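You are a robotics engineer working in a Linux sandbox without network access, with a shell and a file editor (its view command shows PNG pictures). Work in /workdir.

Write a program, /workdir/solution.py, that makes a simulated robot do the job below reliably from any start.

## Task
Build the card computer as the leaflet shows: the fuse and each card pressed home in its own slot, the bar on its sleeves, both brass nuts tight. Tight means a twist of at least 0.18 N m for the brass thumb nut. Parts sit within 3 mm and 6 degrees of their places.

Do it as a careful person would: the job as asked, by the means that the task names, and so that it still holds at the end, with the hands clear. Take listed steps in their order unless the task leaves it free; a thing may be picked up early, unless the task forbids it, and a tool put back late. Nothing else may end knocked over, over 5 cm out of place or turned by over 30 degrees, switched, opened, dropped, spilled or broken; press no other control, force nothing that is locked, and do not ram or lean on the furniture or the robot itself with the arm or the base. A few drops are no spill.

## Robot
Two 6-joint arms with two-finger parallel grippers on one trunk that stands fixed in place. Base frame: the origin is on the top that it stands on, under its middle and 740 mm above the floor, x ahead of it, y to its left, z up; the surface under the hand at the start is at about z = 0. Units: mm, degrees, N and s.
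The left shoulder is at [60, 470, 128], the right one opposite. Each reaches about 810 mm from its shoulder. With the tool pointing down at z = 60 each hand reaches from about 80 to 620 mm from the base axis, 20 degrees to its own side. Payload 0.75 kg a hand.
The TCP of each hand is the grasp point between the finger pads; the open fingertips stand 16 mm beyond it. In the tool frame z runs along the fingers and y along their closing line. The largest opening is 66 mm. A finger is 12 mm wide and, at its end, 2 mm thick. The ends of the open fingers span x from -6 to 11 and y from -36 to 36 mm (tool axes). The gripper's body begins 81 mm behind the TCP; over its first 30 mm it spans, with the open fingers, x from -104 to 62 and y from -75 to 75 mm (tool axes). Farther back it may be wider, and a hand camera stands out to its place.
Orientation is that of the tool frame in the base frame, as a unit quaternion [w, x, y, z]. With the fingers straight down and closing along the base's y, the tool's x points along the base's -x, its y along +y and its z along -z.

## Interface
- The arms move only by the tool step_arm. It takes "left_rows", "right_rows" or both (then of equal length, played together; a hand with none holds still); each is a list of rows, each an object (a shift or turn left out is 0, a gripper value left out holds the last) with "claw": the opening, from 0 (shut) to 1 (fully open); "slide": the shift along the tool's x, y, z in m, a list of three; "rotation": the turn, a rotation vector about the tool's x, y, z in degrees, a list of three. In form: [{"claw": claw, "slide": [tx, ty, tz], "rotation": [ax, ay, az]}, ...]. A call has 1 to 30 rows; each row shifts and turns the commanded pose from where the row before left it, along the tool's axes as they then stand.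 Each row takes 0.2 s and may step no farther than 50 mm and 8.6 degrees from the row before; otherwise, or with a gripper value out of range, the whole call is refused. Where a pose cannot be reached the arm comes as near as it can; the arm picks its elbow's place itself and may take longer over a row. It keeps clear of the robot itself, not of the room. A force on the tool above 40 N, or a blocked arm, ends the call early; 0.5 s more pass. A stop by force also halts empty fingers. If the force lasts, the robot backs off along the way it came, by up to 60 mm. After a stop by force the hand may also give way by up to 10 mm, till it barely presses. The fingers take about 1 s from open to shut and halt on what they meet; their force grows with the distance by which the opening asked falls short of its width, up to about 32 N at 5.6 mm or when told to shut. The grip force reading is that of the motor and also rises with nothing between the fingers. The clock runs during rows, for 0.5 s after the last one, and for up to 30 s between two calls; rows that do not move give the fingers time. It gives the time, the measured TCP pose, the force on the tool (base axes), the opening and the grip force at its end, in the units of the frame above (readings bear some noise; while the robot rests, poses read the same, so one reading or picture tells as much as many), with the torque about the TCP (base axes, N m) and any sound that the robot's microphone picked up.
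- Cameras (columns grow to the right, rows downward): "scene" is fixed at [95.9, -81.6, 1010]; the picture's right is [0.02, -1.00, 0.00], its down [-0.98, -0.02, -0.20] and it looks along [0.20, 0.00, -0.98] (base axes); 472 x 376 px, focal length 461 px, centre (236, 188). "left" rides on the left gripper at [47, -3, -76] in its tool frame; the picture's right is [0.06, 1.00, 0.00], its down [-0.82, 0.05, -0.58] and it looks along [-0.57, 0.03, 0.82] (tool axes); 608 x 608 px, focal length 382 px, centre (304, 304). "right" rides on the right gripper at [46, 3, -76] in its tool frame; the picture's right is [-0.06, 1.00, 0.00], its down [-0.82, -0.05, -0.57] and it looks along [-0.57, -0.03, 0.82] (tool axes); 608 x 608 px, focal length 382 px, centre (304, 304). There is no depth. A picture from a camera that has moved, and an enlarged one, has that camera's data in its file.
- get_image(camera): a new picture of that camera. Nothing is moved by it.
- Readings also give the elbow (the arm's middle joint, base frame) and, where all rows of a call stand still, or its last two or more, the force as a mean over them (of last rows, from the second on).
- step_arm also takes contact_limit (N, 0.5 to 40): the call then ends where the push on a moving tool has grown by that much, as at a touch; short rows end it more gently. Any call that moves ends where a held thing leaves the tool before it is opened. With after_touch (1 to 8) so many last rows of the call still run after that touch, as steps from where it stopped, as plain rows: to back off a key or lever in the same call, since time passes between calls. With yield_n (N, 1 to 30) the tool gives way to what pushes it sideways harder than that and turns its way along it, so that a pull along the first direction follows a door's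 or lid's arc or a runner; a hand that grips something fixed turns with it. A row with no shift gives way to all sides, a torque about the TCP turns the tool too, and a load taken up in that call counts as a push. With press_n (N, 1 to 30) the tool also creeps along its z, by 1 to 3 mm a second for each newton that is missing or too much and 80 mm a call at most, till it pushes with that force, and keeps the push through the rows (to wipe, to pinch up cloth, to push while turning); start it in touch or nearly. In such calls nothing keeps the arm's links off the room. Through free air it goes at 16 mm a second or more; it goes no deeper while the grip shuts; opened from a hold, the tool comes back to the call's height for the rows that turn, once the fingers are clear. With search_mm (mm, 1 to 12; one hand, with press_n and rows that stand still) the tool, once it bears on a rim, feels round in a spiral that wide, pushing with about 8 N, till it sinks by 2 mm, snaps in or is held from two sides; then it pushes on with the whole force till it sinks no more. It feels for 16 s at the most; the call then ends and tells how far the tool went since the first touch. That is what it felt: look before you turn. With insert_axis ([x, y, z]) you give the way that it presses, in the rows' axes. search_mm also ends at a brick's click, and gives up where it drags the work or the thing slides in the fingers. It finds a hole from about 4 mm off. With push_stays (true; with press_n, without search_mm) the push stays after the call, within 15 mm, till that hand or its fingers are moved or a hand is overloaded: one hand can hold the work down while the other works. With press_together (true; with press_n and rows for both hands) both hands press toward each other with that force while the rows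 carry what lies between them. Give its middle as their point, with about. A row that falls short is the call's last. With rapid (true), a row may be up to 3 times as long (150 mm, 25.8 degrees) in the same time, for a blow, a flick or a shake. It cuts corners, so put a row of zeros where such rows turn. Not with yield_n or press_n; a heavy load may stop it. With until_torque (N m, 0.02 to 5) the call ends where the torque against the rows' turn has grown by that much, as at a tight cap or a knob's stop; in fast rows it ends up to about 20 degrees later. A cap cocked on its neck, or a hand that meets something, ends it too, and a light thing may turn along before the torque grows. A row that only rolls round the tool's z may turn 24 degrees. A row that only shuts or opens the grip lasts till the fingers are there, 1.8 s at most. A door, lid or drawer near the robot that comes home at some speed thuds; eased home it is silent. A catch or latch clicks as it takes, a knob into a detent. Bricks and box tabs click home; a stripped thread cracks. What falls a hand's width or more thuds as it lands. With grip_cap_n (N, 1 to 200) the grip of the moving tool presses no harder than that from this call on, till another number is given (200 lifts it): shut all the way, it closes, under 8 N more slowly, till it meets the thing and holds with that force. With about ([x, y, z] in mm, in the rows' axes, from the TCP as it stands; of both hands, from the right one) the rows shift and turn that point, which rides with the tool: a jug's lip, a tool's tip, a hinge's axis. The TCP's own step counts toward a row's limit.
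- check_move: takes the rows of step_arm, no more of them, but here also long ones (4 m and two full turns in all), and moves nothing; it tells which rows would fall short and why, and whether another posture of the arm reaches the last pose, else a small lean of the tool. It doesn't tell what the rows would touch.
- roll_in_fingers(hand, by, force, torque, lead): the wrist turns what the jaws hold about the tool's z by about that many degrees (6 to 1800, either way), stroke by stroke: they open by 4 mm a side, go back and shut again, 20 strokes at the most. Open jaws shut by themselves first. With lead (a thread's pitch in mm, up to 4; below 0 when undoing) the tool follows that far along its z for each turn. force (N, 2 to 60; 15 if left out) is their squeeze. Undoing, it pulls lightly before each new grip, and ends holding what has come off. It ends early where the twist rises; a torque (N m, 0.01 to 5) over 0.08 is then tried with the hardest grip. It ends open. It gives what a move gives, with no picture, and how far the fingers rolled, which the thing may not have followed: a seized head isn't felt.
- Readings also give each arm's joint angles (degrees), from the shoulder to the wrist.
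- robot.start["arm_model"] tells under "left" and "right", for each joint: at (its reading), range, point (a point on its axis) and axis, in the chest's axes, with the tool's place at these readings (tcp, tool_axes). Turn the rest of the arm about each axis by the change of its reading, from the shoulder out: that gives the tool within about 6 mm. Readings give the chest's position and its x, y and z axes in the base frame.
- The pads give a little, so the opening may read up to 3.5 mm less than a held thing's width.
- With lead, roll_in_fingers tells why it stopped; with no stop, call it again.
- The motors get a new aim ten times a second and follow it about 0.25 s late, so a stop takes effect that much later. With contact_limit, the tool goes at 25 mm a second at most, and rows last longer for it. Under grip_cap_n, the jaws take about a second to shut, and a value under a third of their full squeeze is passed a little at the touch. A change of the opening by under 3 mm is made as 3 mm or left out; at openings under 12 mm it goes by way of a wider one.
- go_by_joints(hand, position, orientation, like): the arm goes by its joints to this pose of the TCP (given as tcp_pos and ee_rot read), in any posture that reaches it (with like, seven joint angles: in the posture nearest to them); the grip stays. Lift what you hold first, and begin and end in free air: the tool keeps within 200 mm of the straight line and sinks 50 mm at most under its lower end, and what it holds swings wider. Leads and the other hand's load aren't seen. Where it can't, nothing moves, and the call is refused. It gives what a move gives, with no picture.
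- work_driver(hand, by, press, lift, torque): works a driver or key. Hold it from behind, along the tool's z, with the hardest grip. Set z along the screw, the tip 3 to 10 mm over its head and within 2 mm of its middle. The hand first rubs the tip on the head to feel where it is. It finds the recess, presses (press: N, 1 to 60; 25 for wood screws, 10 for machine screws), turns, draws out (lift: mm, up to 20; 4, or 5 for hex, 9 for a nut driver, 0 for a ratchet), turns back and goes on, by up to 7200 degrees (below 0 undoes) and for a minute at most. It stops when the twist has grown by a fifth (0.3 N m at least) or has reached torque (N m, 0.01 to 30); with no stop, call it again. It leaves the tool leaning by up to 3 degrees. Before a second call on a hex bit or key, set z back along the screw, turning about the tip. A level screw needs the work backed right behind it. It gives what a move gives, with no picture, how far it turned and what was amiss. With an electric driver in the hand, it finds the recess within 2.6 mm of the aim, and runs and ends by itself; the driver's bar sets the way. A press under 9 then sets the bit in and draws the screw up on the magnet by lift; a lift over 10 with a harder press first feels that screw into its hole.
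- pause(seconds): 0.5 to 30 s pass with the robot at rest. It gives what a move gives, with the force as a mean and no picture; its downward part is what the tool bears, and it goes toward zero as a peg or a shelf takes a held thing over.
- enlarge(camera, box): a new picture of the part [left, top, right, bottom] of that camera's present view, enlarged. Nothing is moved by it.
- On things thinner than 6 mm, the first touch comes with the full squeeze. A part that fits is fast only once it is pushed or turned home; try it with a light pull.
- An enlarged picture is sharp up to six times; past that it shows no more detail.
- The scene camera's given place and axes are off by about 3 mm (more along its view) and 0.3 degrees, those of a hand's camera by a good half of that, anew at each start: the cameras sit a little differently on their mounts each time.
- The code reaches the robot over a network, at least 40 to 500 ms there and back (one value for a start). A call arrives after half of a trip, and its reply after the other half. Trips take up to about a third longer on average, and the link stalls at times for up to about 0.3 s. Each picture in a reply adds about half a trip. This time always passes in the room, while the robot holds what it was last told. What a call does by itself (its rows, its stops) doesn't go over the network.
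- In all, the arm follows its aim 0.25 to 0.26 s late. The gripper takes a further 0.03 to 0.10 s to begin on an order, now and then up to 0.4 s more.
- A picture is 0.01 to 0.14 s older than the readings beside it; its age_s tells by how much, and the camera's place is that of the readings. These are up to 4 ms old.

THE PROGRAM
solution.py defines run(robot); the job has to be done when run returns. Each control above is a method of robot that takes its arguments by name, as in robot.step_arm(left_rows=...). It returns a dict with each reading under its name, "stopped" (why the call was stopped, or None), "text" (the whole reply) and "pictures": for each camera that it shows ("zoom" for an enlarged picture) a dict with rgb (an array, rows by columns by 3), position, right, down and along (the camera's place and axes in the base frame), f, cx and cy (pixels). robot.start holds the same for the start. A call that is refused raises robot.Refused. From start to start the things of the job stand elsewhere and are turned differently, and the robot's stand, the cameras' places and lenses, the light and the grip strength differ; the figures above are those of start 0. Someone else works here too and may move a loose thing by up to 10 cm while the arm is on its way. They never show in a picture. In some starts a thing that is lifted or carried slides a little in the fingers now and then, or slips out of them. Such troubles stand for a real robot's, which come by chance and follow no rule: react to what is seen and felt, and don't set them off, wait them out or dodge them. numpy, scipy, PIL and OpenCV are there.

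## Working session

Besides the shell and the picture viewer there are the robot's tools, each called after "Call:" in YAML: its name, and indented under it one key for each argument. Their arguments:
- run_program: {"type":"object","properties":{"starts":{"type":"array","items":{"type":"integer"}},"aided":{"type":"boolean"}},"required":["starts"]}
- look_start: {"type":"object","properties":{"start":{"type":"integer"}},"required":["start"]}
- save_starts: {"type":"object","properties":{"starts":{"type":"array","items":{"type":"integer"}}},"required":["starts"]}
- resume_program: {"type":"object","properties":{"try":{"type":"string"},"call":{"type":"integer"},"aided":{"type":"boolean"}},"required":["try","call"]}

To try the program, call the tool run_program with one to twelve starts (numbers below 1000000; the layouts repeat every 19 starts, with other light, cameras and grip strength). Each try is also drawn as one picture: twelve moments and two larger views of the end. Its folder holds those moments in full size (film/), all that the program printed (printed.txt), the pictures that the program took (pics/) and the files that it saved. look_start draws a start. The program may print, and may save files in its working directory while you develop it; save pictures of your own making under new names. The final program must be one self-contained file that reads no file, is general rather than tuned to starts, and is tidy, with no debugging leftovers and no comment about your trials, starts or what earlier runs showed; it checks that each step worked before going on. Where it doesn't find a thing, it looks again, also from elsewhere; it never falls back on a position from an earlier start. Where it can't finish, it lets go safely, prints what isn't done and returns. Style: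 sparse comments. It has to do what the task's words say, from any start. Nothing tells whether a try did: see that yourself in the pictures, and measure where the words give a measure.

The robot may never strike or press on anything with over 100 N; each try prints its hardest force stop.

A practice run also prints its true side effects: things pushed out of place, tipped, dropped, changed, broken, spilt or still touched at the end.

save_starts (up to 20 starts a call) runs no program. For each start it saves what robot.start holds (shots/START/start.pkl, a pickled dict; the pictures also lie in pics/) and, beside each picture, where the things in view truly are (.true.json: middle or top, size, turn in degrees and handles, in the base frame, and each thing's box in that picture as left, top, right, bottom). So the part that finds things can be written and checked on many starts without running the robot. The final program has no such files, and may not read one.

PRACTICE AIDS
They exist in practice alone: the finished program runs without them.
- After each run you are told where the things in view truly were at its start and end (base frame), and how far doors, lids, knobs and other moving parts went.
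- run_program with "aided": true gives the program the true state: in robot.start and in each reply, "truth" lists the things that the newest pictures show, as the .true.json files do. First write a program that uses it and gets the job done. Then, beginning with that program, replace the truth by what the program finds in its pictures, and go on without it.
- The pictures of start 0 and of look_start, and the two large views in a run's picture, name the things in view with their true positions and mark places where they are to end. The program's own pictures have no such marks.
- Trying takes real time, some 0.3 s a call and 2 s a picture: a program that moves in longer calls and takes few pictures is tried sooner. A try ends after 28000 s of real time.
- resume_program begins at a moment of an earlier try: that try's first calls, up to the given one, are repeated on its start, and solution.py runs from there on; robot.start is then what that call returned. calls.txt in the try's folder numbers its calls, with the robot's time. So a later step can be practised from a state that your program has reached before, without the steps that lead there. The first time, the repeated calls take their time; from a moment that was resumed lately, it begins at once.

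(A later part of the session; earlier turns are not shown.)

```bash
cd /workdir; cat src/d_arm.py; cat dev/trace.py dev/full.py dev/e17.py dev/sm.sh dev/build.sh
```

```text
# ---------------------------------------------------------------- the arms

class Link:
    """The connection to the robot, with its latest readings."""

    def __init__(self, robot):
        self.robot = robot
        self.state = dict(robot.start)
        self.start_pictures = robot.start["pictures"]

    def call(self, control, **arguments):
        try:
            reply = getattr(self.robot, control)(**arguments)
        except self.robot.Refused as refusal:
            raise Trouble(f"{control} was refused: {refusal}") from None
        self.state.update(reply)
        return reply

    def picture(self, camera, window=None):
        if window is None:
            return self.call("get_image", camera=camera)["pictures"][camera]
        return self.call("enlarge", camera=camera, box=window)["pictures"]["zoom"]


def camera_pose(picture):
    return with_axes(picture["position"], [picture[k] for k in ("right", "down", "along")])


class Kinematics:
    """One arm's geometry. A Kalman filter learns how its readings err: joint offsets, sag, base and camera mount."""

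    PRIOR = np.r_[1, 1, 1, 2.5, 2.5, 3, 2, 2.5, 4, 4, 20, 20, 4, 0.5, 0.5, 3, 0.2, 0.2, 0.3, 0.2, 0.2, 0.2]
    SCATTER = np.diag(np.square([0.3, 0.3, 0.3, 0.07, 0.07, 0.07]))

    def __init__(self, state, side):
        model = state["arm_model"][side]
        self.used = [i for i, axis in enumerate(model["axis"]) if norm(axis) > 0.5]
        chest = with_axes(state["chest position"], state["chest axes"])
        self.zero = np.array(model["at"])[self.used]
        self.limits = np.array(model["range"])[self.used]
        self.pivots = apply(chest, np.array(model["point"])[self.used])
        self.axes = unit(np.array(model["axis"])[self.used]) @ chest[:3, :3].T
        self.rest = chest @ with_axes(model["tcp"], model["tool_axes"])
        self.wrist = apply(inv(self.rest), self.pivots[4])
        self.world = np.eye(4)
        self.errors = np.zeros(len(self.PRIOR))
        self.doubt = np.diag(np.square(self.PRIOR))

    def chain(self, q):
        """Tool pose, and the point and direction of each joint, in the robot's base frame."""
        T, points, axes = np.eye(4), [], []
        for point, axis, angle in zip(self.pivots, self.axes, q - self.zero):
            points.append(T[:3, :3] @ point + T[:3, 3])
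            axes.append(T[:3, :3] @ axis)
            joint = frame(0, 0, 0, *(axis * angle))
            joint[:3, 3] = point - joint[:3, :3] @ point
            T = T @ joint
        return T @ self.rest, np.array(points), np.array(axes)

    def solve(self, pose):
        """Joint angles for a pose in the base frame, elbow up and wrist bent down; None when out of reach."""
        axes, shoulder = self.axes, self.pivots[1]
        upper, fore = self.pivots[2] - shoulder, self.pivots[4] - self.pivots[2]
        wrist = apply(pose, self.wrist) - shoulder
        cosine = (wrist @ wrist - upper @ upper - fore @ fore) / (2 * norm(upper) * norm(fore))
        if abs(cosine) > 1:
            return None
        q = np.zeros(6)

        def turned(*joints):
            return np.linalg.multi_dot([np.eye(3)] + [frame(0, 0, 0, *(axes[j] * q[j]))[:3, :3] for j in joints])

        q[0] = angle_about(axes[0], np.cross(axes[1], UP), wrist)
        q[2] = np.degrees(np.arccos(cosine)) - angle_about(axes[2], upper, fore)
        q[1] = angle_about(axes[1], upper + turned(2) @ fore, wrist @ turned(0))
        left = turned(0, 1, 2).T @ pose[:3, :3] @ self.rest[:3, :3].T
        pointing = left @ self.rest[:3, 2]
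        q[3] = angle_about(axes[3], self.rest[:3, 2], pointing)
        q[4] = angle_about(axes[4], self.rest[:3, 2], pointing @ turned(3))
        q[5] = angle_about(axes[5], axes[4], left @ axes[4] @ turned(3, 4))
        return (q + self.zero + 180) % 360 - 180

    def loads(self, q):
        """The weight's leverage on each joint."""
        T, points, axes = self.chain(q)
        masses = np.array([points[1] + points[2], points[2] + points[4], 1.2 * points[4] + 0.8 * T[:3, 3]]) / 2
        load = [(masses[first:] - points[j]).sum(0) @ [axes[j, 1], -axes[j, 0], 0] for j, first in ((1, 0), (2, 1), (3, 2), (4, 2))]
        return np.r_[0, load, 0] / 1200

    def give(self, q, errors):
        """How far each joint truly stands from its reading."""
        return errors[:6] + np.r_[0, errors[6:10], 0] * self.loads(q)

    def command(self, q):
        """The joint angles to ask for, as the shoulder comes to rest below its command."""
        return np.clip(q - [0, 2.3, 0, 0, 0, 0] * (self.loads(q) - self.loads(self.zero)), *(self.limits + [3, -3]).T)

    def base(self, errors):
        return self.world @ frame(*self.pivots[0]) @ frame(*errors[10:16]) @ frame(*-self.pivots[0])

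    def corrected(self, q, reading, errors):
        bent = self.chain(q + self.give(q, errors))[0]
        return self.base(errors) @ bent @ inv(self.chain(q)[0]) @ reading @ frame(*errors[16:])

    def posture(self, target):
        """The joint readings that put the tool at the target; None when out of reach."""
        q = self.solve(inv(self.base(self.errors)) @ target @ inv(frame(*self.errors[16:])))
        if q is None:
            return None
        q = q - self.give(q - self.give(q, self.errors), self.errors)
        return q if (q > self.limits[:, 0] + 3).all() and (q < self.limits[:, 1] - 3).all() else None

    def predict(self, q):
        return self.base(self.errors) @ self.chain(q + self.give(q, self.errors))[0] @ frame(*self.errors[16:])

    def strain(self, target):
        """A cost that grows as the arm nears a stretched elbow, a straight wrist, a joint's limit or its own base."""
        q = self.posture(target)
        if q is None:
            return np.inf
        room = np.minimum(q - self.limits[:, 0], self.limits[:, 1] - q)
        foot = apply(inv(self.chain(q)[0]), self.pivots[0] * [1, 1, 0] + 31 * UP)
        clear = min(norm(np.abs(foot - [-11, 0, -102]) - [0, 16, 0]) - 176, norm(np.abs(foot - [0, 0, -27]) - [0, 37, 0]) - 140)
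        if q[2] < 26 or q[4] < 15 or room.min() < 7 or clear < 5:
            return np.inf
        return (np.square(np.maximum(0, [4 - q[2] / 15, 2.7 - q[4] / 15, 3 - clear / 15])).sum()
                + np.maximum(0, 2.5 - room / 8).sum() + abs(q[5]) / 300)

    def uncertainty(self, q, reading):
        """Sensitivity of the tool's pose (in its own axes) to the errors, and its covariance."""
        back = inv(self.corrected(q, reading, self.errors))
        trials = self.errors + 0.01 * np.eye(len(self.errors))
        H = np.array([gap(np.eye(4), back @ self.corrected(q, reading, e)) / 0.01 for e in trials]).T
        return H, H @ self.doubt @ H.T + self.SCATTER

    def learn(self, H, covariance, change, information):
        gain = self.doubt @ H.T @ inv(covariance)
        self.errors = self.errors + gain @ change
        self.doubt = self.doubt - gain @ (covariance - inv(inv(covariance) + information)) @ gain.T


class Arm(Kinematics):
    SLACK = np.array([1.0, 1.5, 1.2, 1.4, 0.7, 0.8])        # a move of each joint that overcomes its friction
    COMPLIANCE = np.array([0.25, 0.21, 0.19, 0.8, 0.31, 2.0])       # degrees for each N m

    def __init__(self, link, side):
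        super().__init__(link.state, side)
        self.link, self.side = link, side
        self.mount = inv(self.rest) @ camera_pose(link.state["pictures"][side])
        self.gains = white_balance([link.state["pictures"][side]])
        self.aim = self.reading()
        self.parked, self.anchor = False, None
        self.settled, self.slack, self.lag = np.zeros((3, 6))

    def value(self, name):
        return self.link.state[f"{self.side}_{name}"]

    def joints(self):
        return np.array(self.value("joint angles"))[self.used]

    def width(self):
        return self.value("gripper_width")

    def reading(self):
        T = frame(*self.value("tcp_pos"))
        T[:3, :3] = Rotation.from_quat(np.roll(self.value("ee_rot"), -1)).as_matrix()
        return T

    def tool(self):
        return self.corrected(self.joints(), self.reading(), self.errors)

    def trail(self):
        """How far each joint stands behind its command."""
        asked, reached = self.solve(self.aim), self.solve(self.reading())
        if asked is None or reached is None:
            raise Trouble(f"the {self.side} arm is at the end of its reach")
        return asked - reached

    def find_fingers(self, picture):
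        """Corrects the camera's mount by where it sees the fingers."""
        fit = fit_model(finger_outline(self.width()), np.eye(4), [View(picture, self.mount)], [],
                        [2, 2, 3, 0.15, 0.15, 0.15], self.mount, 5)
        if fit.score > 0.8:
            self.mount = inv(fit.pose) @ self.mount
        return fit.score > 0.8

    def view(self, picture):
        """The picture with its camera's pose: the one last located, if the arm has not moved since."""
        still = self.anchor is not None and norm(gap(self.anchor[0], self.reading())) < 0.15
        view = View(picture, self.anchor[1] if still else self.tool() @ self.mount, [(finger_blind(self.width()), inv(self.mount))], self.gains)
        view.located = still
        return view

    def locate(self, view, landmark, scene):
        """Corrects the view, and later readings, by where the picture shows the fixed landmark."""
        H, covariance = self.uncertainty(self.joints(), self.reading())
        tool = view.pose @ inv(self.mount)
        lever = apply(inv(tool), np.zeros(3))
        spread = np.c_[np.eye(3), np.radians(np.cross(np.eye(3), lever)).T]
        reach = np.clip(3 * np.sqrt(np.trace(spread @ covariance @ spread.T)), 2.5, 30)
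        fit = fit_model(landmark, np.eye(4), [view], scene, covariance, tool, reach)
        change = gap(np.eye(4), inv(tool) @ inv(fit.pose) @ tool)
        if fit.score < 0.62 or fit.count < 60 or change @ inv(covariance) @ change > 60:
            return False
        self.learn(H, covariance, change, fit.information)
        view.pose, view.located = inv(fit.pose) @ view.pose, True
        self.anchor = self.reading(), view.pose
        return True

    def find_board(self, picture, board):
        """Makes the board's frame this arm's world, if the picture shows it."""
        view = self.view(picture)
        for guess in board_guesses(view):
            fit = fit_model(board, guess, [view], [], [15, 15, 20, 5, 5, 5], reach=16)
            if fit.score > 0.68 and fit.count > 150:
                eye = inv(fit.pose) @ view.pose
                turn = frame(rz=-heading(fit.pose))
                self.world = frame(*(eye[:2, 3] - (turn @ view.pose)[:2, 3])) @ turn
                H, covariance = self.uncertainty(self.joints(), self.reading())
                self.learn(H, covariance, gap(np.eye(4), inv(self.tool()) @ eye @ inv(self.mount)), inv(100 * self.SCATTER))
                return True
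        return False

    def step(self, rows, end, **options):
        """Plays rows that take the command to the end pose. Returns why they stopped or fell short, if they did."""
        reply = self.link.call("step_arm", **{f"{self.side}_rows": rows}, **options)
        stopped = reply["stopped"] or ("out of reach" if "out of reach" in reply["text"] else None)
        self.aim = self.reading() if stopped else end
        if stopped and not reply["stopped"]:
            with contextlib.suppress(Trouble):      # sets the command to where the arm stands, as a stop does
                self.link.call("go_by_joints", hand=self.side, position=self.value("tcp_pos"), orientation=self.value("ee_rot"),
                               like=self.value("joint angles"))
        return stopped

    def claw(self, opening):
        self.step([{"claw": float(np.clip(opening / 66, 0, 1))}, {}], self.aim)

    def roll(self, to, rate, **options):
        """Turns the last joint to this angle. Returns why it stopped early, if it did."""
        by = to - self.solve(self.aim)[5]
        count, lag = int(abs(by) / rate) + 1, gap(self.reading(), self.aim)
        stopped = self.step([{"rotation": [0, 0, by / count]}] * count + [{}], self.aim @ frame(rz=by), **options)
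        if stopped:
            self.play([moved(self.aim, lag[:3])])
        return stopped

    def twist(self, last):
        """Turns the last joint on toward this angle, and slowly once it meets resistance. Returns whether it met the full twist."""
        for _ in range(4):
            if self.joints()[5] > last - 8 or not self.roll(last, 12, until_torque=0.2):
                break
            twists = [0.0]
            while self.joints()[5] < last - 3 and len(twists) < 22 and self.width() > 20:
                self.roll(self.solve(self.aim)[5] + np.clip(20 * (TWIST - twists[-1]), 0.8, 3), 12)
                twists.append(self.value("wrist_torque")[2])
                if min(twists[-2:]) > TWIST:
                    return True
        return False

    def play(self, poses):
        """Commands a list of poses (as read). Returns why it stopped early, if it did."""
        poses = [T for a, b in zip([self.aim] + poses, poses) for T in line(a, b, 40, 8)]
        for first in range(0, len(poses), 28):
            chunk = poses[first:first + 28]
            steps = [inv(a) @ b for a, b in zip([self.aim] + chunk, chunk)]
            stopped = self.step([{"slide": (s[:3, 3] / 1000).tolist(), "rotation": turn_of(s).tolist()} for s in steps] + [{}], chunk[-1])
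            if stopped:
                return stopped
        return None

    def nudged(self, change):
        """The present command, shifted and turned in world axes."""
        return moved(self.aim, (np.reshape(np.r_[change, 0, 0, 0][:6], (2, 3)) @ self.world[:3, :3]).ravel())

    def shift(self, change, step=12.0):
        return self.play(line(self.aim, self.nudged(change), step))

    def swing(self, postures):
        stopped = self.play([self.chain(q)[0] for q in postures])
        if stopped:
            raise Trouble(f"the {self.side} arm was stopped on its way ({stopped})")

    def settle(self, target, within, tries, tips=((0, 0, 0),)):
        """Steers to the target. Every try comes in from above and from the same side, so that the joints lag alike."""
        q, above = self.posture(target), self.posture(raised(target, 12))
        if q is None or above is None:
            raise Trouble(f"the {self.side} arm cannot reach its target")
        known = np.abs(q - self.settled).max() < 5
        if not known:
            way = np.where(np.abs(above - q) > 0.3, np.sign(above - q), [1, -1, -1, 1, 1, 1])
            self.slack = way * np.maximum(np.abs(above - q), self.SLACK)
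            self.lag = self.trail() + 0.7 * (above - q)
        self.settled = q
        for attempt in range(tries):
            self.swing([q + self.lag + k * self.slack for k in (0.5, 1, 1, 0.66, 0.33, 0.13, 0)])
            self.lag += (self.trail() - self.lag) * (0.8 if known or attempt else 1)
            if near(self.tool(), target, tips, within):
                return True
        return False

    def lift(self, height, step=7.0):
        """Goes straight up. The joints first take up their slack, or the tool would start off sideways."""
        start, q, above = self.tool(), self.solve(self.aim), self.solve(raised(self.aim, 10))
        if q is not None and above is not None:
            self.swing([q + 0.7 * self.SLACK * np.clip((above - q) / 0.3, -1, 1)])
        for count in range(int(height / step) + 6):
            miss = gap(self.tool(), raised(start, height))
            if miss[2] < 3 or self.shift(np.r_[0.7 * miss[:2], min(step + 2 * count, miss[2] + 1)], 4.0):
                break

    def force(self):
        return self.value("wrist_force")[2]

    def yielding(self):
        """How far the tool shifts and turns, in world axes, for each newton that pushes it straight up."""
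        T, points, axes = self.chain(self.joints())
        jacobian = np.r_[np.radians(np.cross(axes, T[:3, 3] - points)).T, axes.T]
        give = jacobian @ (self.COMPLIANCE * np.degrees(jacobian[2]) / 1000)
        return (give.reshape(2, 3) @ self.world[:3, :3].T).ravel()

    def wiggle(self, radius):
        turns = np.linspace(0, 2 * np.pi, 9)
        return self.play([self.nudged([radius * np.cos(a), radius * np.sin(a), 0]) for a in turns] + [self.aim])

    def lower(self, target, tips=((0, 0, 0),), feel=8.0, entry=0.0, firm=(0.0, 0.0)):
        """Goes straight down to the target, slowly at the entry's height. It stops where the push stays at feel or, below the
        first figure of firm, reaches the second. The command allows for the joints' give, so that the push is straight.
        Ends eased off, and returns the height that was left."""
        idle, free, sunk = self.force(), self.reading()[2, 3] - self.aim[2, 3], 0.0
        stalls, left, skew = 0, np.inf, np.zeros(6)
        for count in range(90):
            misses, push = apply(target, tips) - apply(self.tool(), tips), self.force() - idle
            miss, give, behind = misses.mean(0), self.yielding(), self.reading()[2, 3] - self.aim[2, 3]
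            limit, patience = (min(firm[1], 35 - idle), 0) if -miss[2] < firm[0] else (feel, 3 if entry else 1)
            stalls = stalls + 1 if push > limit - 1.5 and left + miss[2] < 0.5 else 0
            left, touching = -miss[2], push > 3.5
            free = free if touching else behind
            sunk = behind - free
            if left < 0.5 or stalls > patience:
                break
            if stalls and entry:
                if self.wiggle(1.0 + stalls):
                    return left
                continue
            change = np.zeros(6)
            if touching:
                change[2] = -give[2] * np.clip(0.8 * (limit + 1 - push), 0, 4)
                sunk -= change[2]
            else:
                drop = min(4 + count, 7, max(0.9 * left, 1))
                if left > entry - 3:
                    astray = norm(misses[:, :2], axis=1).max() > 0.8 and left > entry
                    drop = min(drop, np.clip((left - entry) / 2, 0.8, 4) if astray else max(3, left - entry - 3))
                change = np.r_[0.65 * np.clip(miss[:2], -1.5, 1.5), 0, 0.4 * np.clip(gap(self.tool(), target)[3:], -1, 1)]
                change[:3] -= np.cross(np.radians(change[3:]), self.tool()[:3, :3] @ np.mean(tips, axis=0))
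                change = change * np.clip(1 - (entry - left) / 40, 0, 1) - [0, 0, drop, 0, 0, 0]
            wanted = -sunk * give / give[2] * [1, 1, 0, 1, 1, 1]
            if self.shift(change + wanted - skew, 3.0):
                return left
            skew = wanted
        if sunk > 1:
            self.shift(np.r_[0, 0, sunk, 0, 0, 0] - skew, 8.0)
        return left


import pickle,os,time,traceback
np.set_printoptions(precision=1,suppress=True,linewidth=200)
_L=open('log.txt','w'); _N={'calls':0,'t':0,'im':0}
def vec(T): return gap(np.eye(4),T)
def log(*a): print('[%d %.0fs]'%(_N['calls'],_N['t']),*[('%.2f'%x if isinstance(x,(float,np.floating)) else x) for x in a],file=_L,flush=True)
def overlay(view,shape,T,scene):
    im=np.ascontiguousarray((255*(view.rgb[:,:,::-1]/255)**.8).astype(np.uint8))
    e,_,P,ac,st=expected_edges(view,shape,T,list(scene))
    if len(e):
        fo,s=edge_candidates(view,P,ac,st,1.2); px,d=view.project(P); good=((abs(fo)<np.maximum(.45*view.f/d,1.3)[:,None])&(s>.15)).any(1)
        for q,a,g in zip(px,ac,good):
            t=a[::-1]*[1,-1]*1.2; cv2.line(im,tuple(np.round((q-t)*16).astype(int)),tuple(np.round((q+t)*16).astype(int)),(0,255,255) if g else (255,0,255),1,cv2.LINE_AA,4)
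    return im
_call=Link.call
def _c(self,control,**k):
    r=_call(self,control,**k); _N['calls']+=1; _N['t']=r.get('time',_N['t'])
    if r.get('stopped'): log('   STOP',r['stopped'][:130])
    snd=[l for l in r.get('text','').split('\n') if any(w in l.lower() for w in('sound','click','thud','crack','felt','rolled','sank','short'))]
    if snd: log('   TEXT',' | '.join(snd)[:400])
    return r
Link.call=_c
_fit=fit_model; _N['quiet']=0
def _keep(n,f,shape,guess,views,scene,spread,pivot,reach):
    if views: cv2.imwrite(n+'.jpg',np.hstack([overlay(v,shape,f.pose,scene) for v in views]))
    pickle.dump(([(cv2.imencode('.png',v.rgb)[1],v.f,v.centre,v.pose,v.blinds) for v in views],shape,guess,scene,spread,pivot,reach,f.pose),open(n+'.pkl','wb'))
def fit_model(shape,guess,views,scene,spread,pivot=None,reach=6.0):
    f=_fit(shape,guess,views,scene,spread,pivot,reach); args=(shape,guess,views,scene,spread,pivot,reach)
    if 0<len(shape.pieces)<12 and len(shape.edges)>6:
        if not _N.get('best') or f.score>_N['best'][0].score: _N['best']=(f,args)
        if not _N['quiet']:
            _N['im']+=1; n='f%03d'%_N['im']; log('  fit',n,f.score,f.count,len(views),'at',vec(f.pose)); _keep(n,f,*args)
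    return f
def _wrap(cls,name,pre=None,post=None,quiet=False):
    g=getattr(cls,name,None)
    if g is None: return
    def w(self,*a,**k):
        if pre: pre(self,*a,**k)
        _N['quiet']+=quiet
        try: r=g(self,*a,**k)
        except Trouble as e:
            if not getattr(e,'seen',0):
                log('TROUBLE in',name,e); e.seen=1
                if name=='inspect' and _N.get('best'): log('   best x%d'%_N['calls'],_N['best'][0].score); _keep('x%d'%_N['calls'],_N['best'][0],*_N['best'][1])
            raise
        finally: _N['quiet']-=quiet
        if post: post(self,r,*a,**k)
        return r
    setattr(cls,name,w)
def _miss(s,target,*a,**k):
    tip=frame(*np.mean(np.reshape(k.get('tips',next((x for x in a if np.ndim(x)==2),(0,0,0))),(-1,3)),0)); return gap(s.tool()@tip,target@tip)
def _c0(s,*a,**k): _N['c0']=_N['calls']; _N['F']=[]
_wrap(Arm,'settle',_c0,lambda s,r,*a,**k:log('  settle',r,_N['calls']-_N['c0'],_miss(s,*a,**k)))
_wrap(Arm,'lower',_c0,lambda s,r,*a,**k:log('  lower',_N['calls']-_N['c0'],_miss(s,*a,**k),'left %.1f'%r,'F',' '.join('%.0f/%.0f'%f for f in _N['F'][-14:]),_N['lat']))
_wrap(Arm,'claw',None,lambda s,r,o,**k:log('  claw',o,s.width(),s.value('finger_force')) if o<1 else 0)
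_wrap(Arm,'locate',lambda s,v,*a:_N.__setitem__('b',v.pose),lambda s,r,v,*a:0 if _N['quiet'] or r and norm(vec(v.pose@inv(_N['b'])))<1.5 else log('  locate',s.side,r,vec(v.pose@inv(_N['b']))))
_wrap(Bench,'confirm',lambda s,p,*a:_N.update(p=p.pose,best=None),lambda s,r,p,v:(r or _keep('x%d'%_N['calls'],_N['best'][0],*_N['best'][1]) if _N['best'] else 0,log('  confirm',r,_N['best'][0].score if _N['best'] else '','moved',gap(_N['p'],p.pose),'at',vec(p.pose)),cv2.imwrite('c%03d.jpg'%_N['calls'],overlay(v,p.shape,p.pose,s.scene(p)))),True)
def _insp(s,r,arm,p,*a):
    _N['im']+=1; n='f%03d'%_N['im']; f,args=_N['best']; log('  inspect',n,f.score,f.count,len(args[2]),'held moved',vec(p.held@inv(_N['h'])@frame(z=11))-[0,0,11,0,0,0],'at',vec(p.pose)); _keep(n,f,*args)
def _insp0(s,arm,p,*a): _N['h']=p.held; _N['best']=None
_wrap(Job,'inspect',_insp0,_insp,True)
_wrap(Bench,'search',None,lambda s,r,p,*a,**k:log('  search',p.name,r,vec(p.pose) if r else ''),True)
_wrap(Job,'survey',lambda s:log('SURVEY'),lambda s,r:log('  found',*[p.name[:3]+str(None if p.pose is None else p.place().round().astype(int)) for p in s.bench.parts if not p.done]),True)
_wrap(Job,'choose',None,lambda s,r,p,*a,**k:log(' plan',p.name,r.cost,r.arm.side,r.final,'pick',r.arm.posture(p.pose@r.grip.pose),'lean %.0f'%(180-lean(p.pose@r.grip.pose)),'put',r.arm.posture(r.goal@r.grip.pose),'lean %.0f'%(180-lean(r.goal@r.grip.pose)),'' if r.final else vec(r.goal)))
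_wrap(Job,'travel',None,lambda s,r,a,T,*b:log('  travel miss',gap(a.tool(),T)[:3]) if norm(gap(a.tool(),T)[:3])>9 else 0)
_wrap(Job,'watch',None,lambda s,r,a,p,*b:log('  watch',r,s.other(a).tool()[:3,3]))
_wrap(Job,'fetch',lambda s,p,*a,**k:log('FETCH',p.name))
_wrap(Job,'insert',lambda s,a,p,*b,**k:log('INSERT',p.name))
_wrap(Job,'press',lambda s,p,*b,**k:log('PRESS',p.name),lambda s,r,p:log('  pressed',r))
_wrap(Job,'free_roll',None,lambda s,r,*a:log('  free roll',r))
_wrap(Job,'let_go',lambda s,p:log('LET GO',p.name,p.in_hand()))
_wrap(Job,'set_down',lambda s,p,T:log('SET DOWN',p.name,vec(T)))
_wrap(Job,'is_home',None,lambda s,r,a,p:log('  home',r))
_wrap(Job,'screw',lambda s,*a:log('SCREW'))
_wrap(Job,'install')
def _sv(s,views):
    _N['sv']=_N.get('sv',0)+1
    if _N['sv']<4: pickle.dump([(cv2.imencode('.png',v.rgb)[1],v.f,v.centre,v.pose,v.blinds) for v in views],open('views%d.pkl'%_N['sv'],'wb'))
_wrap(Bench,'find_parts',_sv)
_wrap(Arm,'wiggle',None,lambda s,r,a:log('  wiggle',a,vec(s.tool())[:3],np.array(s.value('wrist_force'))))
_wrap(Job,'move_aside')
_J=open('joints.txt','w')
def _rec(s,r,*a,**k):
    if s.value('wrist_force')[2]>=max([f[1] for f in _N.get('F',[])]+[-99]): _N['lat']=np.array(s.value('wrist_force')[:2])
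    _N.setdefault('F',[]).append((s.tool()[2,3],s.value('wrist_force')[2]))
    qa,qr=s.solve(s.aim),s.solve(s.reading())
    if qa is not None and qr is not None: print(_N['calls'],int(s.side=='left'),int(bool(r)),*np.r_[qa,qr,s.value('wrist_force'),s.value('wrist_torque'),vec(s.tool())[:3]].round(3),file=_J,flush=True)
_wrap(Arm,'play',None,_rec)
def _l0(s,*a,**k): _N['l0']=s.tool(); _N['c0']=_N['calls']
_wrap(Arm,'lift',_l0,lambda s,r,*a,**k:log('  lift',_N['calls']-_N['c0'],gap(_N['l0'],s.tool())))
_wrap(Arm,'roll',None,lambda s,r,to,*a,**k:log('  roll %.0f>%.1f'%(to,s.joints()[5]),vec(s.tool())[:3],'F',np.array(s.value('wrist_force')),'T %.2f'%s.value('wrist_torque')[2],s.width()))
def renew(job):
    old=job.bench.parts; job.bench.parts=Bench().parts; job.bench.board=Bench().board
    for p,o in zip(job.bench.parts,old): p.pose=o.pose; p.done=getattr(o,'done',False); p.held=o.held; p.plan=getattr(o,'plan',None); p.moves=o.moves; p.failed=[]
    job.surveys=getattr(job,'surveys',1)
    for a in job.arms: a.anchor=None; a.settled,a.slack,a.lag=getattr(a,'settled',np.zeros(6)),getattr(a,'slack',np.zeros(6)),getattr(a,'lag',np.zeros(6))
def snap(job,name):
    r=job.link.robot; job.link.robot=None; pickle.dump((job,dict(calls=_N['calls'])),open(f'job_{name}.pkl','wb')); job.link.robot=r; log('SNAP',name)
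def unsnap(robot,path):
    job,n=pickle.load(open('/workdir/runs/'+path,'rb')); job.link.robot=robot; renew(job); job.link.state.update({k:v for k,v in robot.start.items() if k!='pictures'}); _N['calls']=n['calls']; return job
import sys,types
_M=types.ModuleType(__name__); _M.__dict__.update(globals())
_dump=pickle.dump; _load=pickle.load
class _P:
    @staticmethod
    def dump(o,f): sys.modules[__name__]=_M; _dump(o,f)
    @staticmethod
    def load(f): sys.modules[__name__]=_M; return _load(f)
pickle=_P
_run=run
_wrap(Job,'persist',lambda s,f,p:snap(s,'%s%d'%('m' if f==s.move_aside else 'i',s.bench.parts.index(p))))
def run(robot):
  try: _run(robot)
  except Exception: log(traceback.format_exc()[-900:])
  log('END')
def run(robot):
  try:
    job=Job(robot); job.survey(); P=job.bench.parts; snap(job,'s')
    for p in (P[0],P[1]): job.persist(job.install,p); p.done=True
    snap(job,'f')
    real=job.bench.terrain
    p=P[6]
    if all(abs(p.place()[:2]) < (128, 68)): job.persist(job.move_aside,p)
    Bench.terrain=lambda s,without=None,later=False: Terrain(np.maximum(s.ground,height_map(s.scene(without)+[(c.shape,c.goal) for c in s.parts[2:6]])))
    job.install(p)
  except Exception: log(traceback.format_exc()[-600:])
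#!/bin/bash
# sm.sh run : compact summary per start
for d in /workdir/runs/$1_start*; do echo "== ${d##*start} $(tail -1 $d/log.txt | cut -c1-14)"; sed 's/  */ /g; s/\[ /[/g' $d/log.txt | awk '
/FETCH/{printf "%s%s:", (n++?" | ":""), substr($4,1,3); m="f"}
/INSERT/{m="i"} /PRESS/{m="p"} /SET DOWN/{m="s"; printf " set"} /SCREW/{m="w"; printf " screw"}
/ lower /&&(m=="i"||m=="p"){for(i=1;i<=NF;i++) if($i=="left") printf " %s%s", m, (m=="p"?$(i+1)-4:$(i+1))}
/ home False/{printf " NOTHOME"} /pressed False/{printf " NOTPRESSED"}
/TROUBLE/{s=$0; sub(/.*TROUBLE in [a-z_]* /,"",s); printf " !%s%s", $1, substr(s,1,45)}
/STOP/&&!/torque grew/{printf " STOP%s", $1} /TEXT/{printf " TEXT%s", $1} /Error/{printf " %s",$0}
END{print ""}'; done
#!/bin/bash
# build.sh [extra files] : concatenates src/*.py (minus z_*) and extras into solution.py
cd /workdir; cat src/*.py "$@" > solution.py; python3 -m py_compile solution.py
```

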